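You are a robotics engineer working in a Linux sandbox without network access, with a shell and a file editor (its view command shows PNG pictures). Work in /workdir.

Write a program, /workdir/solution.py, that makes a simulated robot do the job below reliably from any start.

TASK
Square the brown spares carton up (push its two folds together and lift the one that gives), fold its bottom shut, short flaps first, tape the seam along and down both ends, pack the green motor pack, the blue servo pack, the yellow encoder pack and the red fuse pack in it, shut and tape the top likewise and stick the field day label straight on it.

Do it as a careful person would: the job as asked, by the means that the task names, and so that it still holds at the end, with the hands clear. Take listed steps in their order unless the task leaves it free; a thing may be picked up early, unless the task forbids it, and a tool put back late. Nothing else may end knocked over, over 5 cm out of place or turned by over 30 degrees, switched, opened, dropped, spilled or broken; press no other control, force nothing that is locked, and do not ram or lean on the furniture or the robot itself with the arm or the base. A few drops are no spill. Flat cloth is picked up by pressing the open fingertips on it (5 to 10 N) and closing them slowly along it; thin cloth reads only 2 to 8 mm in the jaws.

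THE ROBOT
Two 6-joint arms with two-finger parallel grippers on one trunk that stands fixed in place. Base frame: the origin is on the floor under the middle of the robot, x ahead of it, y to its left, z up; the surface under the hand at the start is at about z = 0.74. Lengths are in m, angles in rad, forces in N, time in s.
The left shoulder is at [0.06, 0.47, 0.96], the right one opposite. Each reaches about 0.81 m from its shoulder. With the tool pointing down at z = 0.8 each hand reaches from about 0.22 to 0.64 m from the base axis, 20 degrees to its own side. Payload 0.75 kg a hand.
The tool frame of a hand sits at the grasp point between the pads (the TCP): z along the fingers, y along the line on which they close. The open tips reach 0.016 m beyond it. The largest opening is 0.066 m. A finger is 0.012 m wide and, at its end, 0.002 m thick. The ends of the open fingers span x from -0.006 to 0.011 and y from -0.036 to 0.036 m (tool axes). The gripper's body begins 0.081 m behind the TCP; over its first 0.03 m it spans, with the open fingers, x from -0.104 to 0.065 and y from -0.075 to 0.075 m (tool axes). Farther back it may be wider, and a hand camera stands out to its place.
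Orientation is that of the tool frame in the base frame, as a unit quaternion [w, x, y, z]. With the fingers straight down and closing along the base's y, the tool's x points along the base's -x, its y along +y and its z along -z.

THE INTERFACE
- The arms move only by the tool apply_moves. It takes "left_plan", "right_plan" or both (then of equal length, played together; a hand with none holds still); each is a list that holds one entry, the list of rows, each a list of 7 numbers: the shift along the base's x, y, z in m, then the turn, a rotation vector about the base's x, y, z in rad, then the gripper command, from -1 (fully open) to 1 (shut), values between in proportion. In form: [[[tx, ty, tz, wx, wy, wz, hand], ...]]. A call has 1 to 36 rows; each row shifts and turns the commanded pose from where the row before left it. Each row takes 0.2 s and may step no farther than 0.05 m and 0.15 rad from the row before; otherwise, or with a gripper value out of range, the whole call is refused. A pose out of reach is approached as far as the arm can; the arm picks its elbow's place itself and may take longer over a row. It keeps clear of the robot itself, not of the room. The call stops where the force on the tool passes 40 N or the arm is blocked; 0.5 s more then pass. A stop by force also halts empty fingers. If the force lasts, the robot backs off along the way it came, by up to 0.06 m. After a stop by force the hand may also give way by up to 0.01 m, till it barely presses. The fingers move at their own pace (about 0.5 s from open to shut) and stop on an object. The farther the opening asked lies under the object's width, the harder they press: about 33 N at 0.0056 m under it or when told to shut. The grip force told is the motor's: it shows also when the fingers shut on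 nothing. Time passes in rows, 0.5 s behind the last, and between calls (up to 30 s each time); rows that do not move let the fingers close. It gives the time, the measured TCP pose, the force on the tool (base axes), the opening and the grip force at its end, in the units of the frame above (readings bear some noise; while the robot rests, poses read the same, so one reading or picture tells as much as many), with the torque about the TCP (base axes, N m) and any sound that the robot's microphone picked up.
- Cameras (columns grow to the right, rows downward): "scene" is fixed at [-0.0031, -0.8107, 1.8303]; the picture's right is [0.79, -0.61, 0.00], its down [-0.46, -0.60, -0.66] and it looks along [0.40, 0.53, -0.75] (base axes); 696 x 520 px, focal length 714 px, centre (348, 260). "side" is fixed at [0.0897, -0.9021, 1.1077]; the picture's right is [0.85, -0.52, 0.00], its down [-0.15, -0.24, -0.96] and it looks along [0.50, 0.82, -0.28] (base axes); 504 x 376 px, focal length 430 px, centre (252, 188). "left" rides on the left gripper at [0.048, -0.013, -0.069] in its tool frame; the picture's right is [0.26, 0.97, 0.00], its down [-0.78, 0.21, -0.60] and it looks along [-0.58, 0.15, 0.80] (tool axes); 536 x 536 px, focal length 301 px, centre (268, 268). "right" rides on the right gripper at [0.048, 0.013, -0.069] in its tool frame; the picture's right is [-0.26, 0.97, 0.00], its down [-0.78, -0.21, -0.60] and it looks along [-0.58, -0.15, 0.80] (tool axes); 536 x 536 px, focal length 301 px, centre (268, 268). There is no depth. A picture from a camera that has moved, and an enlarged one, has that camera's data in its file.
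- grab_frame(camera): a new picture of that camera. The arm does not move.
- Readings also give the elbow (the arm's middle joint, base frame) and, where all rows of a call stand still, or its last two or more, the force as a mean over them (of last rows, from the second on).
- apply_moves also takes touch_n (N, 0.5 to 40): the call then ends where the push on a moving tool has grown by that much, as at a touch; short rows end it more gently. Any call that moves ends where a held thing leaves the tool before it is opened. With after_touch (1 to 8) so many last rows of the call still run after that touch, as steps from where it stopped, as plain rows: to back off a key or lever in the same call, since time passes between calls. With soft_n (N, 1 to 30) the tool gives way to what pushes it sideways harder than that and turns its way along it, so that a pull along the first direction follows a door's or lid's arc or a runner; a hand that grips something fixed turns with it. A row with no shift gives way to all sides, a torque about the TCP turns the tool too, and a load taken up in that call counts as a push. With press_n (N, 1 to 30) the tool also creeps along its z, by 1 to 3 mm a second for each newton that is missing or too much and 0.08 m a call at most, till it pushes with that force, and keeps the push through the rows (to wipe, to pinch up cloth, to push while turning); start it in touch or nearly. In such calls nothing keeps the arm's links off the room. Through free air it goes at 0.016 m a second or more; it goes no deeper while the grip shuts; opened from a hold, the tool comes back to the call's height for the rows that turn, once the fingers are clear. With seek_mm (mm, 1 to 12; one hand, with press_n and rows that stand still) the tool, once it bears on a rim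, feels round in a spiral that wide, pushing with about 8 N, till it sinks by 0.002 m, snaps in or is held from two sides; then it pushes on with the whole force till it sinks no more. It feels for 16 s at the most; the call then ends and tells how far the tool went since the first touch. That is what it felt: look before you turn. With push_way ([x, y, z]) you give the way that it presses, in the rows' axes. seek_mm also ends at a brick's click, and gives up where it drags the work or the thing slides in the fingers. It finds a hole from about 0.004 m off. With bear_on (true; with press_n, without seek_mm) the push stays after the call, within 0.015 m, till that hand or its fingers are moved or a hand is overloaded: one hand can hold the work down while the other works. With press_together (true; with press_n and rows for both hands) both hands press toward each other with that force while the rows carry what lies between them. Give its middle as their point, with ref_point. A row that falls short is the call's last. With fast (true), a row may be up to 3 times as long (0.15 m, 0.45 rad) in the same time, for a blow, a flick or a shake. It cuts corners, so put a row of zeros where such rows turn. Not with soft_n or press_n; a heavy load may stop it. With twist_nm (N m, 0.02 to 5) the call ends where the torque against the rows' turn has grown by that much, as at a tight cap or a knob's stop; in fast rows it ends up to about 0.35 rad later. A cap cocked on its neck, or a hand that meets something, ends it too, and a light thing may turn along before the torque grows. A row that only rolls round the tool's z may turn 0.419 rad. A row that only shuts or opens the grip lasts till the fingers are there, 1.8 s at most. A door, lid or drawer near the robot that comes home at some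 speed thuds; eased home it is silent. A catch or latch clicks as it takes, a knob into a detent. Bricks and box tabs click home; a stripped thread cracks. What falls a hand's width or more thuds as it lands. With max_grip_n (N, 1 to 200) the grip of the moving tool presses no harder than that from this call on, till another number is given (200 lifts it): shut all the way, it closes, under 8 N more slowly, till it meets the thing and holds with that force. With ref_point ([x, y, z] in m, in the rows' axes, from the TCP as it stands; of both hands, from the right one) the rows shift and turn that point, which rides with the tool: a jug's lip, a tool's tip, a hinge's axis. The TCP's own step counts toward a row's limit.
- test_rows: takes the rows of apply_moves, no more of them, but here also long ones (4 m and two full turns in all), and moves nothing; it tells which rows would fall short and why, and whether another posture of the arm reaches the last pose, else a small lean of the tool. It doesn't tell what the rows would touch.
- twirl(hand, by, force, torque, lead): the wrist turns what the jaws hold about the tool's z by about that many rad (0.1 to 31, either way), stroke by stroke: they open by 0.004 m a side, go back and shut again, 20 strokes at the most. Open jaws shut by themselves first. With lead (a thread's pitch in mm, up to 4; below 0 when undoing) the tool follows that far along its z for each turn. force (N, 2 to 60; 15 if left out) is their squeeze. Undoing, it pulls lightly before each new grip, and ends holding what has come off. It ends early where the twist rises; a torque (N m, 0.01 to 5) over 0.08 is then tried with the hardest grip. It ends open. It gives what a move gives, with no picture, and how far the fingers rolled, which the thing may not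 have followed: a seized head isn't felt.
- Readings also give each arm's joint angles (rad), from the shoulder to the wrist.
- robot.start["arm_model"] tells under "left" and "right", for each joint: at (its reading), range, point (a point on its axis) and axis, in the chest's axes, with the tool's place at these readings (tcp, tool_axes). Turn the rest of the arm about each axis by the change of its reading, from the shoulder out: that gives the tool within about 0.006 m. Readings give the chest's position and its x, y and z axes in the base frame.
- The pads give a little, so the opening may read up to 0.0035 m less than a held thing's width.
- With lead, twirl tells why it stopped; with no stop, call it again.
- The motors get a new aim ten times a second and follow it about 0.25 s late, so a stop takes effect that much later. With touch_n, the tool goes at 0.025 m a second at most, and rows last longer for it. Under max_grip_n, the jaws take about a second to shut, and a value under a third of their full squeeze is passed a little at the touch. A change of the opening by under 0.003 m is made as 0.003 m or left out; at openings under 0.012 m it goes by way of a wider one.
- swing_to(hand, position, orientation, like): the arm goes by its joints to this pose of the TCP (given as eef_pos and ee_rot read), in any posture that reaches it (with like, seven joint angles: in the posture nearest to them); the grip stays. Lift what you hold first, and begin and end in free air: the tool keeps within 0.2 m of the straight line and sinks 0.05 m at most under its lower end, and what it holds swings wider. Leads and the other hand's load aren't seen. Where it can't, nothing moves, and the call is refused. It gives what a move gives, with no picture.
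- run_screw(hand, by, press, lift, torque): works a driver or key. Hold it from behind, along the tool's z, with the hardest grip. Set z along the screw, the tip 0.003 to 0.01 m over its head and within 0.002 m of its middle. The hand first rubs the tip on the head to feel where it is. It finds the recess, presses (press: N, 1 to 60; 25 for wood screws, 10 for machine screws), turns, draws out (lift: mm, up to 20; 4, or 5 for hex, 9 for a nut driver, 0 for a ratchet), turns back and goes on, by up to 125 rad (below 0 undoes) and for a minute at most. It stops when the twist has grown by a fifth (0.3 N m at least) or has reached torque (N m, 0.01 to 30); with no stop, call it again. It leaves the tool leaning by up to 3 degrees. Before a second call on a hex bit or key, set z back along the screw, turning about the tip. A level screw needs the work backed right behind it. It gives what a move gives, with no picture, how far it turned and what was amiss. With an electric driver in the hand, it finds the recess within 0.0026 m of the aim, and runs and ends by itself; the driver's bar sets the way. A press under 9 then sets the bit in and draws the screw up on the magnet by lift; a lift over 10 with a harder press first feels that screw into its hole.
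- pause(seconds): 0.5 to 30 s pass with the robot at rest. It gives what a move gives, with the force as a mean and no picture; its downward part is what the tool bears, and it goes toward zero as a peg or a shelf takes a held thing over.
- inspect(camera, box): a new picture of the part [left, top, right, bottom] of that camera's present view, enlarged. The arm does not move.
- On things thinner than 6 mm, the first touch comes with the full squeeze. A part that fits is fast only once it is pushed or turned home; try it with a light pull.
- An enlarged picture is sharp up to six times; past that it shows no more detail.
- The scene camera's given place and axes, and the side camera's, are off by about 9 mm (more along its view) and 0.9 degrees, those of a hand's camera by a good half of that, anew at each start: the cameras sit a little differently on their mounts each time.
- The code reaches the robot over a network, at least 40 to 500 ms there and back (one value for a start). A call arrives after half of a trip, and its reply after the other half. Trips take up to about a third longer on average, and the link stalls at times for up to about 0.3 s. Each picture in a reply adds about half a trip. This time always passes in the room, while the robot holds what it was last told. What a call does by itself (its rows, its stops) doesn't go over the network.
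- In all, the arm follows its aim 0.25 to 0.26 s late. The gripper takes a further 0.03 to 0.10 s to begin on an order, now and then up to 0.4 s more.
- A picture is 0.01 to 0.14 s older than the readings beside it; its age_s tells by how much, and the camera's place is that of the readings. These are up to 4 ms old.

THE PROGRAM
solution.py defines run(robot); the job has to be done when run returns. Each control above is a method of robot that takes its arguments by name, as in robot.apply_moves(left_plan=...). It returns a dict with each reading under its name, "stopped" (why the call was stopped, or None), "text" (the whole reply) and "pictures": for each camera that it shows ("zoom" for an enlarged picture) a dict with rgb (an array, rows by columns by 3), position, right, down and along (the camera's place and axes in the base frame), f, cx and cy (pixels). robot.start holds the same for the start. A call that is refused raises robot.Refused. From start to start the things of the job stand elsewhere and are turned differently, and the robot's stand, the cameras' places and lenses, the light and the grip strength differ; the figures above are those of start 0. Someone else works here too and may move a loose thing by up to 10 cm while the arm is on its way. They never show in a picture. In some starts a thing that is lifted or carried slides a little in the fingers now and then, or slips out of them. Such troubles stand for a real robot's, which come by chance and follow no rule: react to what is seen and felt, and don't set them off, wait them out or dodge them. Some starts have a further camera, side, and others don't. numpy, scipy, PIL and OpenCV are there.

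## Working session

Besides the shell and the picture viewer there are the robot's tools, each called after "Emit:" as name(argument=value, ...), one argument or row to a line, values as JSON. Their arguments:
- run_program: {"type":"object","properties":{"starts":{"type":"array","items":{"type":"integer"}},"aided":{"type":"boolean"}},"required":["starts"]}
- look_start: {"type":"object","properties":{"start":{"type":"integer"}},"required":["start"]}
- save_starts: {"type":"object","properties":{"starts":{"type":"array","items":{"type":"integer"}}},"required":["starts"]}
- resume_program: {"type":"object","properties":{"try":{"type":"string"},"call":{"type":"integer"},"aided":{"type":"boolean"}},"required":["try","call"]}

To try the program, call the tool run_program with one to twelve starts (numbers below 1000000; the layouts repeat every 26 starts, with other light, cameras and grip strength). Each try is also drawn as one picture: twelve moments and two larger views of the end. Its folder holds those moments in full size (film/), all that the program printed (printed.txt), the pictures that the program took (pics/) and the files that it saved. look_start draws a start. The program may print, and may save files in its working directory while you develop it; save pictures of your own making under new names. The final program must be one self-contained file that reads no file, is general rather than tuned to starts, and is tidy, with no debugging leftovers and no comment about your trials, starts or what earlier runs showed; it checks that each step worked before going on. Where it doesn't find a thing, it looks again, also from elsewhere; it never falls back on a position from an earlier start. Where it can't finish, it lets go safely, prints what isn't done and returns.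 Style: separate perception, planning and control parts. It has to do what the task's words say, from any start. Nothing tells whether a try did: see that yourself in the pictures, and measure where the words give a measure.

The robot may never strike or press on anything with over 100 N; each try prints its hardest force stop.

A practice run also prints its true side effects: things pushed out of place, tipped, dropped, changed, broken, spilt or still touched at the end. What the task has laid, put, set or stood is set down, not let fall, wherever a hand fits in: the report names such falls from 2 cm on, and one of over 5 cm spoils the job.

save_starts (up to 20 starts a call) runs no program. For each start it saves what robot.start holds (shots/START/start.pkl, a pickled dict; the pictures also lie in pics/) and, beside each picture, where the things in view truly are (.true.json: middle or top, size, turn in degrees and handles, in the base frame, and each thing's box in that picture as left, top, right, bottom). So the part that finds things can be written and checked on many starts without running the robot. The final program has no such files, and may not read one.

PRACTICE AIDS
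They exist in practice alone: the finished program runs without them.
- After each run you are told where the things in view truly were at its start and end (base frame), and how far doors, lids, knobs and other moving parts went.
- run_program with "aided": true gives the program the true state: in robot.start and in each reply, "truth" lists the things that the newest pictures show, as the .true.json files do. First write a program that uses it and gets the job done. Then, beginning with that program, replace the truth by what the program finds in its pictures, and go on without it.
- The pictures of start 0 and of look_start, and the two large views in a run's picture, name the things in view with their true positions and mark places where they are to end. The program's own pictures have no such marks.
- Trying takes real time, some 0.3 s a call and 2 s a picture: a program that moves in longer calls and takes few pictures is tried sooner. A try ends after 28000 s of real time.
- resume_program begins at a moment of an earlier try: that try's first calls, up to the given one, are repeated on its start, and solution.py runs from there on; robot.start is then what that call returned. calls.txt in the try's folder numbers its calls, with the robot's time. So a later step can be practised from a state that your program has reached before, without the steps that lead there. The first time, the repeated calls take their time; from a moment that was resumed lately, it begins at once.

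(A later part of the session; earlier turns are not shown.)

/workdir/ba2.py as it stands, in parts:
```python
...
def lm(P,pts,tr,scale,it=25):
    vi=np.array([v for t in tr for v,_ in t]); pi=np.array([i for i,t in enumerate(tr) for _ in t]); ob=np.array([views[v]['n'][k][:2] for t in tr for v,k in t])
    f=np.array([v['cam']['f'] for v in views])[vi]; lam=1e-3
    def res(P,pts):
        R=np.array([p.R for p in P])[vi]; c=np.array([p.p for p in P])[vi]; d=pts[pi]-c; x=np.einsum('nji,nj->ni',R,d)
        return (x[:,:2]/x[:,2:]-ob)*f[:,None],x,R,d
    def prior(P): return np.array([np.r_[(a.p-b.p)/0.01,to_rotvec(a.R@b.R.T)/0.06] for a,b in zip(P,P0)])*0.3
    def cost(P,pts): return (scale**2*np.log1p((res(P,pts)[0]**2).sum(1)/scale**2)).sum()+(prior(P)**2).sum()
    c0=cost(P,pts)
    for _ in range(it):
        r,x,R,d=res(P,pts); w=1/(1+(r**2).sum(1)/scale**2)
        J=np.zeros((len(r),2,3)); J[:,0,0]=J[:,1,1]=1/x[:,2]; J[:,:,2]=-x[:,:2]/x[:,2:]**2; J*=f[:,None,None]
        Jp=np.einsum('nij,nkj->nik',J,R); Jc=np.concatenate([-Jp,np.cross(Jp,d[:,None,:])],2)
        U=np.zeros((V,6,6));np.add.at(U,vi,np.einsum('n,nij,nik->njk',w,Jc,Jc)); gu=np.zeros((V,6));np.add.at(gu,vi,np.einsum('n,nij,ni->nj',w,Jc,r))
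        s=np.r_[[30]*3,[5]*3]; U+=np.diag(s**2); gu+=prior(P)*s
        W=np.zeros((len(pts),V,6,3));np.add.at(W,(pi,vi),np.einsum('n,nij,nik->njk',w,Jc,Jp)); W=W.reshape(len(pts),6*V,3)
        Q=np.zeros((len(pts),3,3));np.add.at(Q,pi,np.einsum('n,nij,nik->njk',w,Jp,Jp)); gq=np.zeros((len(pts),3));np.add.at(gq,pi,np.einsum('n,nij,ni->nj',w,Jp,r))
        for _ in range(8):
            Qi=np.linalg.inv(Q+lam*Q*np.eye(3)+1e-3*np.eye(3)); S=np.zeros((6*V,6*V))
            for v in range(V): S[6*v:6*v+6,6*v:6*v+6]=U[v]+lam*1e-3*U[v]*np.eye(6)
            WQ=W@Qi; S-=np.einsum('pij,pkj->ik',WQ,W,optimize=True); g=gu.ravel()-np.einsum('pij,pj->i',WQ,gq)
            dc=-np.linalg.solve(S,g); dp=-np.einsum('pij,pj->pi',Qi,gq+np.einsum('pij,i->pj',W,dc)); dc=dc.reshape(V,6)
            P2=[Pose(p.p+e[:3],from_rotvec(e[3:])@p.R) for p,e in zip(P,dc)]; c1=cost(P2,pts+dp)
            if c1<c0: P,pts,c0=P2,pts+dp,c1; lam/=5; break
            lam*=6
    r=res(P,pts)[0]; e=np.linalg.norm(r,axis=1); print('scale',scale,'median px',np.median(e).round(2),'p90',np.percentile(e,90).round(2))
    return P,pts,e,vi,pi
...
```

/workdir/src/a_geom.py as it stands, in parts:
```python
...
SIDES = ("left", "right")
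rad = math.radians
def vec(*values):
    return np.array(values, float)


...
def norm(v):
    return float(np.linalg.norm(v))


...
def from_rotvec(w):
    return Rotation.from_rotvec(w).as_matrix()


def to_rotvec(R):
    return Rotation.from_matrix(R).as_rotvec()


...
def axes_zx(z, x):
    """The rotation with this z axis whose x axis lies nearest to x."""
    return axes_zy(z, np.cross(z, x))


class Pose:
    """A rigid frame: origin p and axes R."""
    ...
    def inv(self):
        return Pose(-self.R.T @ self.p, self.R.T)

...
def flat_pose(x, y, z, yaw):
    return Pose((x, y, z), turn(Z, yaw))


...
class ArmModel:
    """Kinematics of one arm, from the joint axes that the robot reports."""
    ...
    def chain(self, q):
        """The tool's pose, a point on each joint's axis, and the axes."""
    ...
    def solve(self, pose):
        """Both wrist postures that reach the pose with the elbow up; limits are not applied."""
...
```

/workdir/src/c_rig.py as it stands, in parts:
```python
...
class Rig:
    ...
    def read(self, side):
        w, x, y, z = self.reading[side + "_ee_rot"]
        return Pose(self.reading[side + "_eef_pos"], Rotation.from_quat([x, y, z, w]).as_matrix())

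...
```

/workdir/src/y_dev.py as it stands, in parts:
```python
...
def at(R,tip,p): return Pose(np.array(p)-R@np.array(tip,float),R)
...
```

```bash
cd /workdir; cat > ba3.py <<'E'
import pickle,sys,glob
exec(open('src/a_geom.py').read())
np.set_printoptions(precision=2,suppress=True,linewidth=170)
def grav(m,q):
    T,pts,ax=m.chain(q); ms=[(0.8,(pts[1]+pts[2])/2,2),(0.75,(pts[2]+pts[4])/2,4),(0.75,pts[4]+0.09*T.R[:,2],6)]
    g=np.zeros(6)
    for w,c,n in ms: g[:n]+=(np.cross(c-pts[:n],-9.81*w*Z)*ax[:n]).sum(1)
    return g
for name in ('014_start25','014_start4'):
    views,P,pts,tr,cnt=pickle.load(open('/tmp/ba2_%s.pkl'%name,'rb')); first=pickle.load(open('runs/%s/first.pkl'%name,'rb'))
    M={s:ArmModel(first['arm_model'][s],np.array(first['chest position'])) for s in SIDES}
    D=[]
    for v,p,c in zip(views,P,cnt):
        if v['side'] in SIDES and c>=40:
            s=v['side']; q=np.delete(v['q'],2); w,x,y,z=v['read'][s+'_ee_rot']; T=Pose(v['read'][s+'_eef_pos'],Rotation.from_quat([x,y,z,w]).as_matrix())
            F=M[s].chain(q)[0]
            D.append((s,q,np.sign(np.delete(v['dq'],2)),grav(M[s],q),T.inv()*Pose(*v['P']),Pose(*p),F.inv()*T))
    print(name,len(D),'FK vs read mm/deg',np.abs([d[6].p for d in D]).max(0)*1000,np.degrees(np.abs([to_rotvec(d[6].R) for d in D]).max(0)))
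    def res(x,use):
        G=Pose(x[:3],from_rotvec(x[3:6])); out=[]
        for s,q,sg,g,mount,B,corr in D:
            o=x[7+12*(s=='right'):][:12]; dq=o[:6]+use[0]*x[31:37]*g+use[1]*x[37:43]*sg+use[2]*x[43:49]*np.tanh(g/0.05)
            C=M[s].chain(q+dq)[0]*corr*mount*Pose(o[6:9],from_rotvec(o[9:12]))
            c0=vec(.5,0,.74); Bp=Pose(c0+G.R@(B.p-c0)*(1+x[6])+G.p,G.R@B.R)
            out.append(np.r_[(C.p-Bp.p)*1000,np.degrees(to_rotvec(C.R@Bp.R.T))*4])
        return np.r_[np.ravel(out),x*3]
    for use in ((0,0,0),(1,0,0),(1,1,0),(1,0,1),(1,1,1)):
        r=least_squares(res,np.zeros(49),args=(use,),loss='soft_l1'); e=r.fun[:-49].reshape(-1,6); x=r.x
        print(use,'rms mm',e[:,:3].std(0),'deg',e[:,3:].std(0)/4,'G',x[:3]*1000,np.degrees(x[3:6]),round(x[6],4))
        if use in((0,0,0),(1,1,1)):
            for k,s in enumerate(SIDES): o=x[7+12*k:][:12]; print('   ',s,'off deg',np.degrees(o[:6]),'mount',o[6:9]*1000,np.degrees(o[9:]))
            print('    flex mrad/Nm',x[31:37]*1000,'backlash',x[37:43]*1000,'gback',x[43:49]*1000)
E
python3 ba3.py
```

```text
014_start25 49 FK vs read mm/deg [0.89 0.91 0.87] [0.12 0.18 0.15]
(0, 0, 0) rms mm [0.54 0.43 0.7 ] deg [0.12 0.08 0.05] G [0.35 4.08 4.39] [ 0.24 -0.03  0.5 ] 0.0059
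    left off deg [-1.17 -0.42  0.    3.07 -0.65  6.93] mount [ 8.83 -2.66 -7.88] [-0.08 -1.62  2.36]
    right off deg [-0.75 -0.4  -0.05  2.77 -1.34 -5.24] mount [ 3.05 -5.66 -6.4 ] [ 0.29 -2.66  3.45]
    flex mrad/Nm [0. 0. 0. 0. 0. 0.] backlash [0. 0. 0. 0. 0. 0.] gback [0. 0. 0. 0. 0. 0.]
(1, 0, 0) rms mm [0.51 0.43 0.69] deg [0.11 0.07 0.05] G [0.69 4.01 4.75] [ 0.23 -0.08  0.5 ] 0.0062
(1, 1, 0) rms mm [0.45 0.43 0.68] deg [0.1  0.07 0.05] G [0.58 3.82 4.75] [ 0.22 -0.07  0.49] 0.006
(1, 0, 1) rms mm [0.51 0.43 0.69] deg [0.11 0.07 0.05] G [0.7  3.99 4.76] [ 0.23 -0.08  0.5 ] 0.0062
(1, 1, 1) rms mm [0.45 0.43 0.68] deg [0.1  0.07 0.05] G [0.59 3.81 4.77] [ 0.22 -0.07  0.49] 0.006
    left off deg [-1.15 -0.11  0.05  3.01 -0.65  3.38] mount [ 5.27 -2.97 -8.16] [-0.1   0.49 -0.5 ]
    right off deg [-0.77 -0.1   0.02  2.72 -1.35 -2.78] mount [ 0.64 -5.55 -6.72] [ 0.28 -1.18  1.46]
    flex mrad/Nm [-0.   -0.36 -0.75 -5.6  -6.1   1.  ] backlash [-0.14  0.08 -0.8  -0.57 -0.37  0.05] gback [ 0.   -3.76  1.29  0.13  0.04 20.03]
014_start4 41 FK vs read mm/deg [0.77 0.85 0.74] [0.15 0.16 0.17]
(0, 0, 0) rms mm [0.5  0.6  0.83] deg [0.1  0.08 0.05] G [ 2.63 -3.29  5.11] [-0.54 -0.48 -0.04] 0.0017
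    left off deg [-0.1   0.63 -0.67  0.36 -0.67  3.71] mount [ 4.71  0.74 -3.73] [ 0.73 -1.07  2.12]
    right off deg [ 0.57  0.45 -0.19 -2.06 -1.49 -2.72] mount [  4.99  -0.05 -13.23] [ 0.24 -1.13  1.19]
    flex mrad/Nm [0. 0. 0. 0. 0. 0.] backlash [0. 0. 0. 0. 0. 0.] gback [0. 0. 0. 0. 0. 0.]
(1, 0, 0) rms mm [0.48 0.58 0.83] deg [0.1  0.07 0.05] G [ 2.24 -3.34  4.77] [-0.55 -0.44 -0.04] 0.0018
(1, 1, 0) rms mm [0.48 0.58 0.83] deg [0.1  0.07 0.05] G [ 2.31 -3.39  4.83] [-0.55 -0.44 -0.05] 0.0017
(1, 0, 1) rms mm [0.48 0.58 0.83] deg [0.1  0.07 0.05] G [ 2.22 -3.32  4.78] [-0.55 -0.43 -0.04] 0.0018
(1, 1, 1) rms mm [0.48 0.57 0.83] deg [0.1  0.07 0.05] G [ 2.27 -3.38  4.85] [-0.55 -0.44 -0.05] 0.0017
    left off deg [-0.1   0.24 -0.34  0.38 -0.68  2.93] mount [ 4.03  0.66 -3.72] [ 0.74 -0.63  1.49]
    right off deg [ 0.58  0.03  0.15 -2.03 -1.48 -2.56] mount [  4.87  -0.08 -13.23] [ 0.23 -1.04  1.06]
    flex mrad/Nm [-0.    0.41 -0.58  1.12  2.28  1.48] backlash [-0.07 -0.43 -0.01 -0.05 -0.12 -0.13] gback [ 0.    4.82 -3.31  0.49 -0.52 29.74]
```

```bash
cd /workdir; python3 - <<'E'
import pickle,glob,json
exec(open('src/a_geom.py').read())
np.set_printoptions(precision=4,suppress=True,linewidth=170)
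for st in (0,4,25):
    s=pickle.load(open('shots/%d/start.pkl'%st,'rb'))
    m=ArmModel(s['arm_model']['left'],np.array(s['chest position'])); print(st,s['chest position'],m.upper,m.fore,m.hand,m.crook); print(m.zero[1].ravel(), m.zero[0].p, m.zero[0].R.ravel()); print(m.zero[2].ravel())
print(s['arm_model']['left'])
print({k:v for k,v in s['pictures']['left'].items() if k!='rgb'})
first=pickle.load(open('runs/014_start25/first.pkl','rb')); M={s:ArmModel(first['arm_model'][s],np.array(first['chest position'])) for s in SIDES}
for r in list(map(json.loads,open('runs/014_start25/recs.jsonl')))[:14]:
    if r['call']=='grab_frame':
        s=list(r['pics'])[0]; c=r['pics'][s]; v=r['read']; w,x,y,z=v[s+'_ee_rot']; T=Pose(v[s+'_eef_pos'],Rotation.from_quat([x,y,z,w]).as_matrix()); F=M[s].chain(np.delete(v[s+'_joint angles'],2))[0]
        C=Pose(c['position'],axes_zx(c['along'],c['right'])); a=T.inv()*C; b=F.inv()*C
        print(s,a.p,to_rotvec(a.R),b.p,to_rotvec(b.R))
E
```

```text
0 [-0.0001, 0.0001, 0.96] 0.3058608507148308 0.29998934981095576 0.1998328551565032 0.19597941579156036
[0.0599 0.4701 0.912  0.0599 0.4701 0.96   0.1195 0.4701 1.26   0.1195 0.47   1.46   0.1195 0.4702 1.56   0.1195 0.4701 1.6648] [0.1194 0.47   1.7598] [ 1.      0.0009 -0.0006 -0.0009  1.     -0.      0.0006  0.      1.    ]
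[ 0.      0.     -1.      0.0001  1.      0.      0.0001  1.     -0.     -0.0001  0.     -1.      0.0001  1.     -0.     -0.0002  0.     -1.    ]
4 [0.0001, -0.0001, 0.9601] 0.3058851254964844 0.2999593639145142 0.19973149476234336 0.19599991784751378
[0.0601 0.4699 0.912  0.0601 0.4699 0.9601 0.1197 0.4699 1.2601 0.1197 0.4699 1.4602 0.1197 0.4699 1.5601 0.1198 0.4698 1.6648] [0.1197 0.4698 1.7598] [ 1.      0.0009 -0.0006 -0.0009  1.     -0.0001  0.0006  0.0001  1.    ]
[ 0.      0.     -1.      0.      1.      0.      0.      1.      0.     -0.0001  0.     -1.      0.0001  1.      0.0001 -0.0002  0.0001 -1.    ]
25 [0.0002, -0.0001, 0.9602] 0.3058342688450723 0.2999785659009657 0.19972924172489115 0.19597533714327187
[0.0602 0.4699 0.9122 0.0602 0.4699 0.9602 0.1198 0.4699 1.2602 0.1197 0.4699 1.4602 0.1197 0.4699 1.5602 0.1198 0.4699 1.6649] [0.1197 0.47   1.7599] [ 1.      0.0008 -0.0007 -0.0008  1.      0.      0.0007 -0.      1.    ]
[ 0.      0.     -1.      0.0001  1.      0.      0.0001  1.      0.      0.      0.     -1.      0.0001  1.     -0.     -0.0001 -0.     -1.    ]
{'at': [-0.68225, 0.41103, 0.0, 1.22784, -0.00035, 1.53903, -0.67789], 'range': [[-3.05433, 3.05433], [-1.81514, 1.22173], [0.0, 0.0], [0.03491, 3.10669], [-3.05433, 3.05433], [-1.8326, 2.19911], [-3.05433, 3.05433]], 'point': [[0.06, 0.47, -0.048], [0.06, 0.47, 0.0], [0.06, 0.47, 0.0], [0.1954, 0.58, 0.2512], [0.3503, 0.7058, 0.2376], [0.4277, 0.7687, 0.2308], [0.4247, 0.7663, 0.1261]], 'axis': [[0.0, 0.0, -1.0], [-0.6305, 0.7762, 0.0], [0.0, 0.0, 0.0], [-0.6305, 0.7762, 0.0], [-0.7744, -0.629, 0.068], [-0.6305, 0.7762, 0.0003], [0.0284, 0.0227, 0.9993]], 'slides': [False, False, False, False, False, False, False], 'tcp': [0.4221, 0.7642, 0.0312], 'tool_axes': [[-0.9996, -0.0047, 0.0277], [-0.0053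, 0.9997, -0.0226], [-0.0276, -0.0227, -0.9994]]}
{'position': array([0.3764, 0.7518, 1.062 ]), 'right': array([-0.2592,  0.9657, -0.0151]), 'down': array([0.7913, 0.2213, 0.5699]), 'along': array([ 0.5537,  0.1358, -0.8216]), 'f': 301.3, 'cx': 268.0, 'cy': 268.0, 'age_s': 0.027}
left [ 0.0474 -0.0118 -0.0692] [-0.544  -0.4186  1.2639] [ 0.0472 -0.0119 -0.069 ] [-0.5459 -0.4185  1.2663]
right [ 0.0481  0.0112 -0.0696] [-0.4499 -0.5839  1.7602] [ 0.0484  0.0111 -0.0691] [-0.4479 -0.5827  1.7608]
left [ 0.0472 -0.013  -0.0685] [-0.5423 -0.416   1.2655] [ 0.0476 -0.0127 -0.0681] [-0.5424 -0.4157  1.2652]
right [ 0.0482  0.0122 -0.0695] [-0.449  -0.5819  1.7584] [ 0.0481  0.0125 -0.0696] [-0.4483 -0.5827  1.7594]
left [ 0.0466 -0.0122 -0.0693] [-0.5437 -0.4194  1.2658] [ 0.0467 -0.0127 -0.0685] [-0.5421 -0.4198  1.2667]
right [ 0.047   0.0124 -0.0695] [-0.4497 -0.5839  1.7629] [ 0.0472  0.0121 -0.0691] [-0.4481 -0.5846  1.7649]
left [ 0.048  -0.0127 -0.0687] [-0.5402 -0.4193  1.2624] [ 0.0481 -0.0124 -0.0688] [-0.5426 -0.419   1.2627]
right [ 0.049   0.0124 -0.0693] [-0.4476 -0.5827  1.7617] [ 0.0491  0.0128 -0.069 ] [-0.4481 -0.5813  1.762 ]
left [ 0.0475 -0.0131 -0.0685] [-0.5417 -0.4184  1.2651] [ 0.0475 -0.0136 -0.0685] [-0.5411 -0.4178  1.2659]
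```

```bash
cd /workdir; cat > ba4.py <<'E'
import pickle,sys,glob,json
exec(open('src/a_geom.py').read())
np.set_printoptions(precision=2,suppress=True,linewidth=170)
name=sys.argv[1]; shift=float(sys.argv[2]) if len(sys.argv)>2 else 0
views,P,pts,tr,cnt=pickle.load(open('/tmp/ba2_%s.pkl'%name,'rb')); first=pickle.load(open('runs/%s/first.pkl'%name,'rb'))
M={s:ArmModel(first['arm_model'][s],np.array(first['chest position'])) for s in SIDES}
mount={}
for s in SIDES:
    L=[M[s].chain(np.delete(v['q'],2))[0].inv()*Pose(*v['P']) for v in views if v['side']==s]
    mount[s]=Pose(np.mean([l.p for l in L],0),Rotation.from_matrix([l.R for l in L]).mean().as_matrix()); print(s,mount[s].p*1000,mount[s].R.round(4).tolist())
N=36
sig=np.r_[np.tile(np.r_[np.radians([1.5,.7,.7,3,1.5,3]),.004,.004,.008,np.radians([.5]*3)],2),np.tile(np.r_[[.01]*3,np.radians([1]*3)],2)]
def cams(x):
    out=[];J=np.zeros((len(views),6,N))
    for i,v in enumerate(views):
        s=v['side']
        if s in SIDES:
            k=12*SIDES.index(s); T,p,a=M[s].chain(np.delete(v['q'],2)+x[k:k+6]); B=T*mount[s]
            J[i,:3,k:k+6]=np.cross(a,B.p-p).T; J[i,3:,k:k+6]=a.T; k+=6
        else: k=24+6*(s=='side'); B=Pose(*v['P'])
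        out.append(B*Pose(x[k:k+3],from_rotvec(x[k+3:k+6]))); J[i,:3,k:k+3]=B.R; J[i,3:,k+3:k+6]=B.R
    return out,J
vi=np.array([v for t in tr for v,_ in t]); pi=np.array([i for i,t in enumerate(tr) for _ in t]); f=np.array([v['cam']['f'] for v in views])[vi]
ob=np.array([views[v]['n'][k][:2] for t in tr for v,k in t])+shift/f[:,None]
x=np.zeros(N)
for it,scale in enumerate([30,20,10,5,3,2,1,1,.7,.7,.7,.7,.7,.7]):
    C,JC=cams(x); R=np.array([p.R for p in C])[vi]; d=pts[pi]-np.array([p.p for p in C])[vi]; y=np.einsum('nji,nj->ni',R,d); r=(y[:,:2]/y[:,2:]-ob)*f[:,None]
    w=1/(1+(r**2).sum(1)/scale**2); J=np.zeros((len(r),2,3)); J[:,0,0]=J[:,1,1]=1/y[:,2]; J[:,:,2]=-y[:,:2]/y[:,2:]**2; J*=f[:,None,None]
    Jp=J@R.transpose(0,2,1); Jc=np.concatenate([-Jp,np.cross(Jp,d[:,None,:])],2)@JC[vi]
    U=np.einsum('n,nij,nik->jk',w,Jc,Jc,optimize=True)+np.diag(1/sig**2); gu=np.einsum('n,nij,ni->j',w,Jc,r)+x/sig**2
    W=np.zeros((len(pts),N,3));np.add.at(W,pi,np.einsum('n,nij,nik->njk',w,Jc,Jp)); Q=np.zeros((len(pts),3,3));np.add.at(Q,pi,np.einsum('n,nij,nik->njk',w,Jp,Jp)); gq=np.zeros((len(pts),3));np.add.at(gq,pi,np.einsum('n,nij,ni->nj',w,Jp,r))
    Qi=np.linalg.inv(Q+np.eye(3)*100); WQ=W@Qi; S=U-np.einsum('pij,pkj->ik',WQ,W,optimize=True); dx=-np.linalg.solve(S,gu-np.einsum('pij,pj->i',WQ,gq)); x+=dx
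    pts=pts-np.einsum('pij,pj->pi',Qi,gq+np.einsum('pij,i->pj',W,dx))
print('median px',np.median(np.linalg.norm(r,axis=1))); sd=np.sqrt(np.diag(np.linalg.inv(S)))
for k in (0,12): print('off',np.degrees(x[k:k+6]),'+-',np.degrees(sd[k:k+6]),'mount',x[k+6:k+9]*1000,np.degrees(x[k+9:k+12]))
for k in (24,30): print('fixed',x[k:k+3]*1000,np.degrees(x[k+3:k+6]))
T={}
for fn in glob.glob('shots/%s/pics/*.true.json'%name.split('start')[1]):
    for t in json.load(open(fn))['things']: T[t['name']]=t
for k,t in T.items():
    if 'centre' in t and 'size' in t and 'flap' not in k:
        B=flat_pose(*t['centre'],rad(t.get('yaw',0))); l=B.inv()(pts); m=(np.abs(l[:,:2])<np.array(t['size'][:2])/2-0.004).all(1)
        if m.sum()>3: print(k,m.sum(),'z top',t['centre'][2]+t['size'][2]/2,'found mm',np.percentile(pts[m,2],[25,50,75])*1000)
print(np.histogram(pts[:,2],np.arange(0.73,0.77,0.002))[0])
pickle.dump(dict(x=x,mount={s:(m.p,m.R) for s,m in mount.items()},pts=pts,cams=[(c.p,c.R) for c in C]),open('/tmp/cal_%s.pkl'%name.split('start')[1],'wb'))
E
python3 ba4.py 014_start25 0.5|grep -E "median|off";python3 ba4.py 014_start25 -0.5|grep -E "median|off"; python3 ba4.py 014_start25; python3 ba4.py 014_start4
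```

```text
median px 0.4729021943828653
off [-1.12 -0.19 -0.04  2.94 -0.81  3.87] +- [0.04 0.03 0.03 0.01 0.01 0.49] mount [ 6.03 -3.59 -6.99] [ 0.04  0.14 -0.13]
off [-1.05  0.02 -0.21  2.78 -1.41 -0.81] +- [0.05 0.05 0.04 0.01 0.01 0.49] mount [-1.35 -6.6  -5.12] [ 0.36 -0.08 -0.07]
median px 0.4702565442024549
off [-1.13 -0.15 -0.03  2.94 -0.82  3.94] +- [0.04 0.03 0.03 0.01 0.01 0.49] mount [ 6.46 -3.15 -7.09] [-0.07  0.23 -0.08]
off [-1.05  0.11 -0.25  2.78 -1.41 -0.87] +- [0.05 0.05 0.04 0.01 0.01 0.49] mount [-0.91 -6.15 -5.18] [ 0.26 -0.   -0.02]
left [ 47.63 -12.91 -68.8 ] [[0.2548, -0.7762, -0.5767], [0.967, 0.2044, 0.1521], [-0.0002, -0.5964, 0.8027]]
right [ 47.99  12.38 -69.46] [[-0.2577, -0.7752, -0.5768], [0.9662, -0.2068, -0.1539], [0.0, -0.5969, 0.8023]]
median px 0.46911290358755553
off [-1.13 -0.17 -0.04  2.94 -0.82  3.9 ] +- [0.04 0.03 0.03 0.01 0.01 0.49] mount [ 6.24 -3.37 -7.03] [-0.02  0.18 -0.1 ]
off [-1.05  0.07 -0.23  2.78 -1.41 -0.84] +- [0.05 0.05 0.04 0.01 0.01 0.49] mount [-1.13 -6.37 -5.15] [ 0.31 -0.04 -0.04]
fixed [ 0.7  12.9  14.43] [ 0.4   0.46 -0.48]
fixed [1.75 2.59 2.06] [-0.51  0.32 -0.95]
green motor pack 75 z top 0.78 found mm [765.95 778.13 779.84]
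blue servo pack 42 z top 0.774 found mm [759.43 770.55 772.98]
yellow encoder pack 45 z top 0.778 found mm [776.36 777.46 778.33]
red fuse pack 39 z top 0.764 found mm [759.63 762.42 764.1 ]
field day label 54 z top 0.815 found mm [813.34 814.94 816.23]
[ 1  5  8 14 12 14 23 29 44 58 94 53 27 19 19 19 29 24 21 13]
left [ 47.65 -12.33 -69.15] [[0.2569, -0.7757, -0.5765], [0.9664, 0.2061, 0.1534], [-0.0001, -0.5965, 0.8026]]
right [ 46.8   12.59 -68.06] [[-0.2552, -0.7759, -0.5769], [0.9669, -0.2047, -0.1524], [0.0001, -0.5967, 0.8025]]
median px 0.5364289328705222
off [-0.05  0.69 -0.85  0.51 -0.52  1.21] +- [0.02 0.05 0.05 0.02 0.02 0.49] mount [ 2.52  0.36 -3.87] [0.68 0.38 0.2 ]
off [ 0.71  0.07  0.08 -2.07 -1.43 -0.87] +- [0.03 0.05 0.03 0.01 0.01 0.49] mount [  3.8    0.64 -14.41] [ 0.28 -0.15 -0.2 ]
fixed [0. 0. 0.] [0. 0. 0.]
fixed [-8.8   0.35  5.95] [-0.77  0.59 -0.28]
brown spares carton 19 z top 0.744 found mm [751.08 752.   753.6 ]
green motor pack 28 z top 0.78 found mm [779.65 780.83 781.34]
blue servo pack 38 z top 0.774 found mm [774.12 774.9  776.35]
yellow encoder pack 17 z top 0.778 found mm [776.85 777.44 778.68]
red fuse pack 17 z top 0.764 found mm [762.5  764.38 765.62]
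field day label 84 z top 0.815 found mm [815.35 817.1  818.21]
[ 1  6  8 13 12 14 10 18 15 19 23 27 26  7 14  8 18  8  4  7]
```

```bash
cd /workdir; cat fit4.py | head -50; cat exp/e15.py; cat kin.py; python3 - <<'E'
import json
r=[json.loads(l) for l in open('/workdir/runs/027_start25/recs.jsonl')]
T={}
for x in r:
    for t in x['truth'] or []: T[t['name']]=t
for k,t in T.items():
    if 'carton' in k: print(t)
E
```

```text
import pickle,json,glob,sys
exec(open('src/a_geom.py').read())
np.set_printoptions(precision=1,suppress=True,linewidth=170)
for d in sys.argv[1:]:
    d=glob.glob('runs/%s*'%d)[0]; first=pickle.load(open(d+'/first.pkl','rb'))
    M={h:ArmModel(first['arm_model'][h],np.array(first['chest position'])) for h in SIDES}
    for h in SIDES:
        m=M[h]; D=[]; prev=np.array(first[h+'_joint angles'])[m.used]
        for r in map(json.loads,open(d+'/recs.jsonl')):
            if r['call']!='apply_moves': continue
            q=np.array(r['read'][h+'_joint angles'])[m.used]
            w,x,y,z=r['read'][h+'_ee_rot']; P=Pose(r['read'][h+'_eef_pos'],Rotation.from_quat([x,y,z,w]).as_matrix())
            q0=m.follow([P],q)[0]
            T,pts,ax=m.chain(q); 
            com=[(pts[1]+pts[2])/2,(pts[2]+pts[4])/2,pts[4]+0.09*T.R[:,2]]; ms=[0.8,0.75,0.75]; first_j=[2,3,6]
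            g=np.array([sum(mm*ax[j]@np.cross(c-pts[j],-9.81*Z) for c,mm,fj in zip(com,ms,first_j) if j<fj) for j in range(6)])
            D.append((q0,Pose(*r['aim'][h][:2]),np.tanh((q-prev)/0.03),g)); prev=q
        def res(x,full=False):
            E=np.array([q-m.follow([Pose(A.p+x[:3],A.R@from_rotvec(x[3:6]))],q)[0]+x[6:12]*s-x[12:18]*g for q,A,s,g in D])
            return E if full else np.r_[E.ravel(),x[12:18]*0.05]
        o=least_squares(res,np.zeros(18)); x=o.x
        w,xx,y,z=first[h+'_ee_rot']; R0=Rotation.from_quat([xx,y,z,w]).as_matrix()
        print(d,h,'off mm',x[:3]*1000,'deg',np.degrees(x[3:6]),'to down',np.degrees(to_rotvec(R0.T@axes_zy(-Z,Y))),'\n  delta',x[6:12]*1000,'sag/Nm',x[12:]*1000,'res',res(x,True).std(0)*1000,'raw',res(x*0,True).std(0)*1000, 'g',np.abs([k[3] for k in D]).mean(0))
def run(robot):
    tap,rig=begin(robot,'024:99'); dry=robot.start.get('dry'); tip=vec(0.0025,0,0.016)
    B=body(tap); e=B.R[:,0]; f=B.R[:,1]; c=B((0,0,0.079))
    sg={'left':-1,'right':1}
    def grip(s,c,R,out,F=0):
        pitch=rad(15)*max(0,R[2,2])
        P=at(R@axes_zx(-sg[s]*e-Z*math.tan(pitch),-Z),tip,c+R@(sg[s]*e*(0.1135+out)))
        return rig.leaning(s,P,-sg[s]*F*(R@e)) if F else P
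    I=np.eye(3)
    rig.jaws={'left':-0.2,'right':-0.2}
    rig.go({s:rig.aim[s].shifted(Z*(1.0-rig.aim[s].p[2])) for s in SIDES})
    rig.swing({s:grip(s,c+Z*0.14,I,0.03) for s in SIDES}); print([rig.joints(s) for s in SIDES])
    rig.go({s:grip(s,c,I,0.03) for s in SIDES}); show(rig)
    rig.go({s:[grip(s,c,I,0.003),grip(s,c,I,0,7)] for s in SIDES},speed=0.05); show(rig); cstate(tap)
    snap(tap,'clamp')
    c2=vec(0.43,-0.15,0.74+0.126)
    Rk=lambda k: turn(Z,(rad(-90)-B.yaw)*k)@turn(e,-rad(90)*k)
    rig.go({s:[grip(s,c+Z*0.07,I,0,7)]+[grip(s,(c+Z*0.07)*(1-k)+(c2+Z*0.03)*k,Rk(k),0,7) for k in np.linspace(0,1,7)[1:]] for s in SIDES},speed=0.08,spin=0.5); show(rig); cstate(tap)
    snap(tap,'turned')
    rig.go({s:grip(s,c2-Z*0.004,Rk(1),0,7) for s in SIDES},speed=0.04); show(rig); cstate(tap)
    rig.go({s:grip(s,c2-Z*0.004,Rk(1),0.03) for s in SIDES},speed=0.05); show(rig); cstate(tap)
    rig.go({s:grip(s,c2+Z*0.17,Rk(1),0.04) for s in SIDES}); print([rig.joints(s) for s in SIDES])
    snap(tap,'stand'); snap(tap,'stand','side'); print(tap.n)
    for k,t in tap.truth.items():
        if k.startswith('carton'): print(k,{a:b for a,b in t.items() if a in('centre','pivot','now','axis','top','yaw','tilt')})
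import pickle
exec(open('/workdir/src/a_geom.py').read())
np.set_printoptions(precision=2,suppress=True,linewidth=170)
st=pickle.load(open('/workdir/shots/25/start.pkl','rb'))
M={h:ArmModel(st['arm_model'][h],np.array(st['chest position'])) for h in SIDES}
def sol(s,P): return [(q,round(M[s].room(q),2)) for q in M[s].solve(P)]
{'name': 'brown spares carton inside', 'top': [0.42, -0.152, 0.911], 'size': [0.208, 0.138], 'yaw': -93.0}
{'name': 'brown spares carton left bottom flap', 'centre': [0.426, -0.038, 0.951], 'handles': [[0.45, -0.039, 0.981]], 'moves': 'turns', 'axis': [1.0, -0.03, 0.0], 'pivot': [0.426, -0.038, 0.913], 'now': -0.0, 'shut_open': [90.0, 0.0]}
{'name': 'brown spares carton front bottom flap', 'centre': [0.343, -0.147, 0.955], 'handles': [[0.345, -0.112, 0.985]], 'moves': 'turns', 'axis': [0.05, 1.0, 0.0], 'pivot': [0.343, -0.147, 0.917], 'now': 0.1, 'shut_open': [90.0, 0.0]}
{'name': 'brown spares carton left wall', 'centre': [0.426, -0.038, 0.866], 'moves': 'turns', 'axis': [0.0, 0.0, 1.0], 'pivot': [0.501, -0.043, 0.866], 'now': 91.1, 'shut_open': [90.0, 0.0]}
{'name': 'brown spares carton back bottom flap', 'centre': [0.497, -0.153, 0.955], 'handles': [[0.495, -0.188, 0.985]], 'moves': 'turns', 'axis': [-0.05, -1.0, 0.0], 'pivot': [0.497, -0.153, 0.917], 'now': 0.0, 'shut_open': [90.0, 0.0]}
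{'name': 'brown spares carton right bottom flap', 'centre': [0.414, -0.262, 0.951], 'handles': [[0.39, -0.261, 0.981]], 'moves': 'turns', 'axis': [-1.0, 0.03, 0.0], 'pivot': [0.414, -0.262, 0.913], 'now': -0.0, 'shut_open': [90.0, 0.0]}
{'name': 'brown spares carton back wall', 'centre': [0.497, -0.153, 0.866], 'moves': 'turns', 'axis': [0.0, 0.0, 1.0], 'pivot': [0.489, -0.262, 0.866], 'now': 88.9, 'shut_open': [90.0, 0.0]}
{'name': 'brown spares carton left top flap', 'centre': [0.426, -0.038, 0.782], 'handles': [[0.426, -0.038, 0.752]], 'moves': 'turns', 'axis': [-1.0, 0.03, 0.0], 'pivot': [0.426, -0.038, 0.82], 'now': -0.0, 'shut_open': [90.0, 0.0]}
{'name': 'brown spares carton front top flap', 'centre': [0.343, -0.147, 0.778], 'handles': [[0.343, -0.147, 0.748]], 'moves': 'turns', 'axis': [-0.05, -1.0, 0.0], 'pivot': [0.343, -0.147, 0.816], 'now': 0.2, 'shut_open': [90.0, 0.0]}
{'name': 'brown spares carton right wall', 'centre': [0.414, -0.262, 0.866], 'moves': 'turns', 'axis': [0.0, 0.0, 1.0], 'pivot': [0.339, -0.257, 0.866], 'now': 91.1, 'shut_open': [90.0, 0.0]}
{'name': 'brown spares carton back top flap', 'centre': [0.496, -0.152, 0.778], 'handles': [[0.496, -0.152, 0.748]], 'moves': 'turns', 'axis': [0.05, 1.0, 0.0], 'pivot': [0.497, -0.153, 0.816], 'now': 0.2, 'shut_open': [90.0, 0.0]}
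{'name': 'brown spares carton right top flap', 'centre': [0.414, -0.262, 0.782], 'handles': [[0.414, -0.262, 0.752]], 'moves': 'turns', 'axis': [1.0, -0.03, 0.0], 'pivot': [0.414, -0.262, 0.82], 'now': -0.0, 'shut_open': [90.0, 0.0]}
{'name': 'brown spares carton', 'centre': [0.343, -0.147, 0.866], 'size': [0.22, 0.101, 0.004], 'yaw': -93.0, 'tilt': 90, 'foot_top_z': [0.816, 0.917]}
```

```bash
cd /workdir; ls runs/027_start25 runs/027_start25/film; cat exp/e12.py exp/e13.py
```

```text
runs/027_start25:
calls.txt
film
film.png
first.pkl
log.txt
pics
printed.txt
recs.jsonl
s_001_clamp.png
s_002_turned.png
s_003_stand.png
s_004_stand.png
solution.py

runs/027_start25/film:
00_157s.png
01_157s.png
02_166s.png
03_166s.png
04_169s.png
05_169s.png
06_174s.png
07_174s.png
08_179s.png
09_179s.png
10_179s.png
11_179s.png
def run(robot):
    tap,rig=begin(robot,'017:70'); tip=vec(0,0,0.016); dry=robot.start.get('dry')
    B=body(tap); e=B.R[:,0]; ang=lambda: tap.truth['carton left wall']['now']
    def st(tag):
        print(tag,(B.inv()(rig.read('left')(tip))*1000).round(),(B.inv()(rig.read('right')(tip))*1000).round(),rig.force('left').round(),rig.force('right').round(),ang(),tap.truth['carton inside']['top'],tap.n)
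    RL=rig.aim['left'].R; RR=rig.aim['right'].R
    def L(F): return rig.leaning('left',at(RL,tip,B((-0.110,0,-0.004))),e*F-Z*7)
    def Rr(th,F,dz=0):
        t=rad(th); R=turn(B.R[:,1],-rad(min(th,60)*0.3))@RR
        return rig.leaning('right',at(R,tip,B((0.106+0.15*math.cos(t),0,0.003+0.15*math.sin(t)+dz))),-e*F)
    rig.go({'right':rig.aim['right'].shifted(Z*0.006)},speed=0.03); st('up')
    rig.go({'left':L(4),'right':Rr(2,3)},speed=0.04); st('touch')
    rig.go({'left':L(14),'right':Rr(2,14)},speed=0.04); st('push')
    for th,F in ((8,14),(15,10),(30,6),(50,4),(70,3),(90,3)):
        rig.go({'left':L(F),'right':Rr(th,F)},speed=0.05); st(th)
        if th in (30,90): snap(tap,'th%d'%th,'side',B((0.08,0,0.07)),0.45)
    a=rig.aim['right']
    rig.go({'right':a.shifted(e*0.08)},speed=0.06); st('free'); tap.pause(seconds=3); st('3s'); snap(tap,'free','side',B((0.08,0,0.07)),0.45)
def run(robot):
    tap,rig=begin(robot,'021:80'); tip=vec(0,0,0.016); dry=robot.start.get('dry')
    B=body(tap); e=B.R[:,0]; ang=lambda: tap.truth['carton right wall']['now']
    def st(tag):
        print(tag,(B.inv()(rig.read('right')(tip))*1000).round(),rig.force('right').round(),ang(),tap.truth['carton inside']['top'],tap.truth['carton inside']['yaw'],tap.n)
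    RR=rig.aim['right'].R; print(rig.aim['right'](tip),B.inv()(rig.aim['right'](tip)))
    def Rr(th,dr=0,dx=0):
        t=rad(th); return at(RR,tip,B((0.104+dx+(0.15+dr)*math.cos(t),0,0.005+(0.15+dr)*math.sin(t))))
    rig.go({'right':rig.aim['right'].shifted(-Z*0.014-e*0.006)},speed=0.03); st('press')
    a=rig.aim['left']; rig.go({'left':[a.shifted(-e*0.02+Z*0.03),a.shifted(-e*0.16+Z*0.12)]}); st('left away')
    for top in (148,160,170):
        t0=93 if dry or top==148 else ang()
        if top>148:
            B=B if dry else body(tap)
            if t0<65: break
            rig.go({'right':[Rr(t0,0.03,-0.01),Rr(t0,-0.008,-0.01)]},speed=0.06); st('on')
        dx=0 if top==148 else -0.01
        rig.go({'right':[Rr(t,-0.012,dx) for t in np.linspace(t0,top,6)[1:]]},speed=0.06); st(top)
        snap(tap,'th%d'%top,'side',B((0.0,0,0.07)),0.45)
        rig.go({'right':[Rr(t,-0.012,dx) for t in np.linspace(top,90,6)[1:]]},speed=0.06); st('back')
        rig.go({'right':Rr(90,0.03,dx)},speed=0.06); st('free'); tap.pause(seconds=2); st('2s')
```

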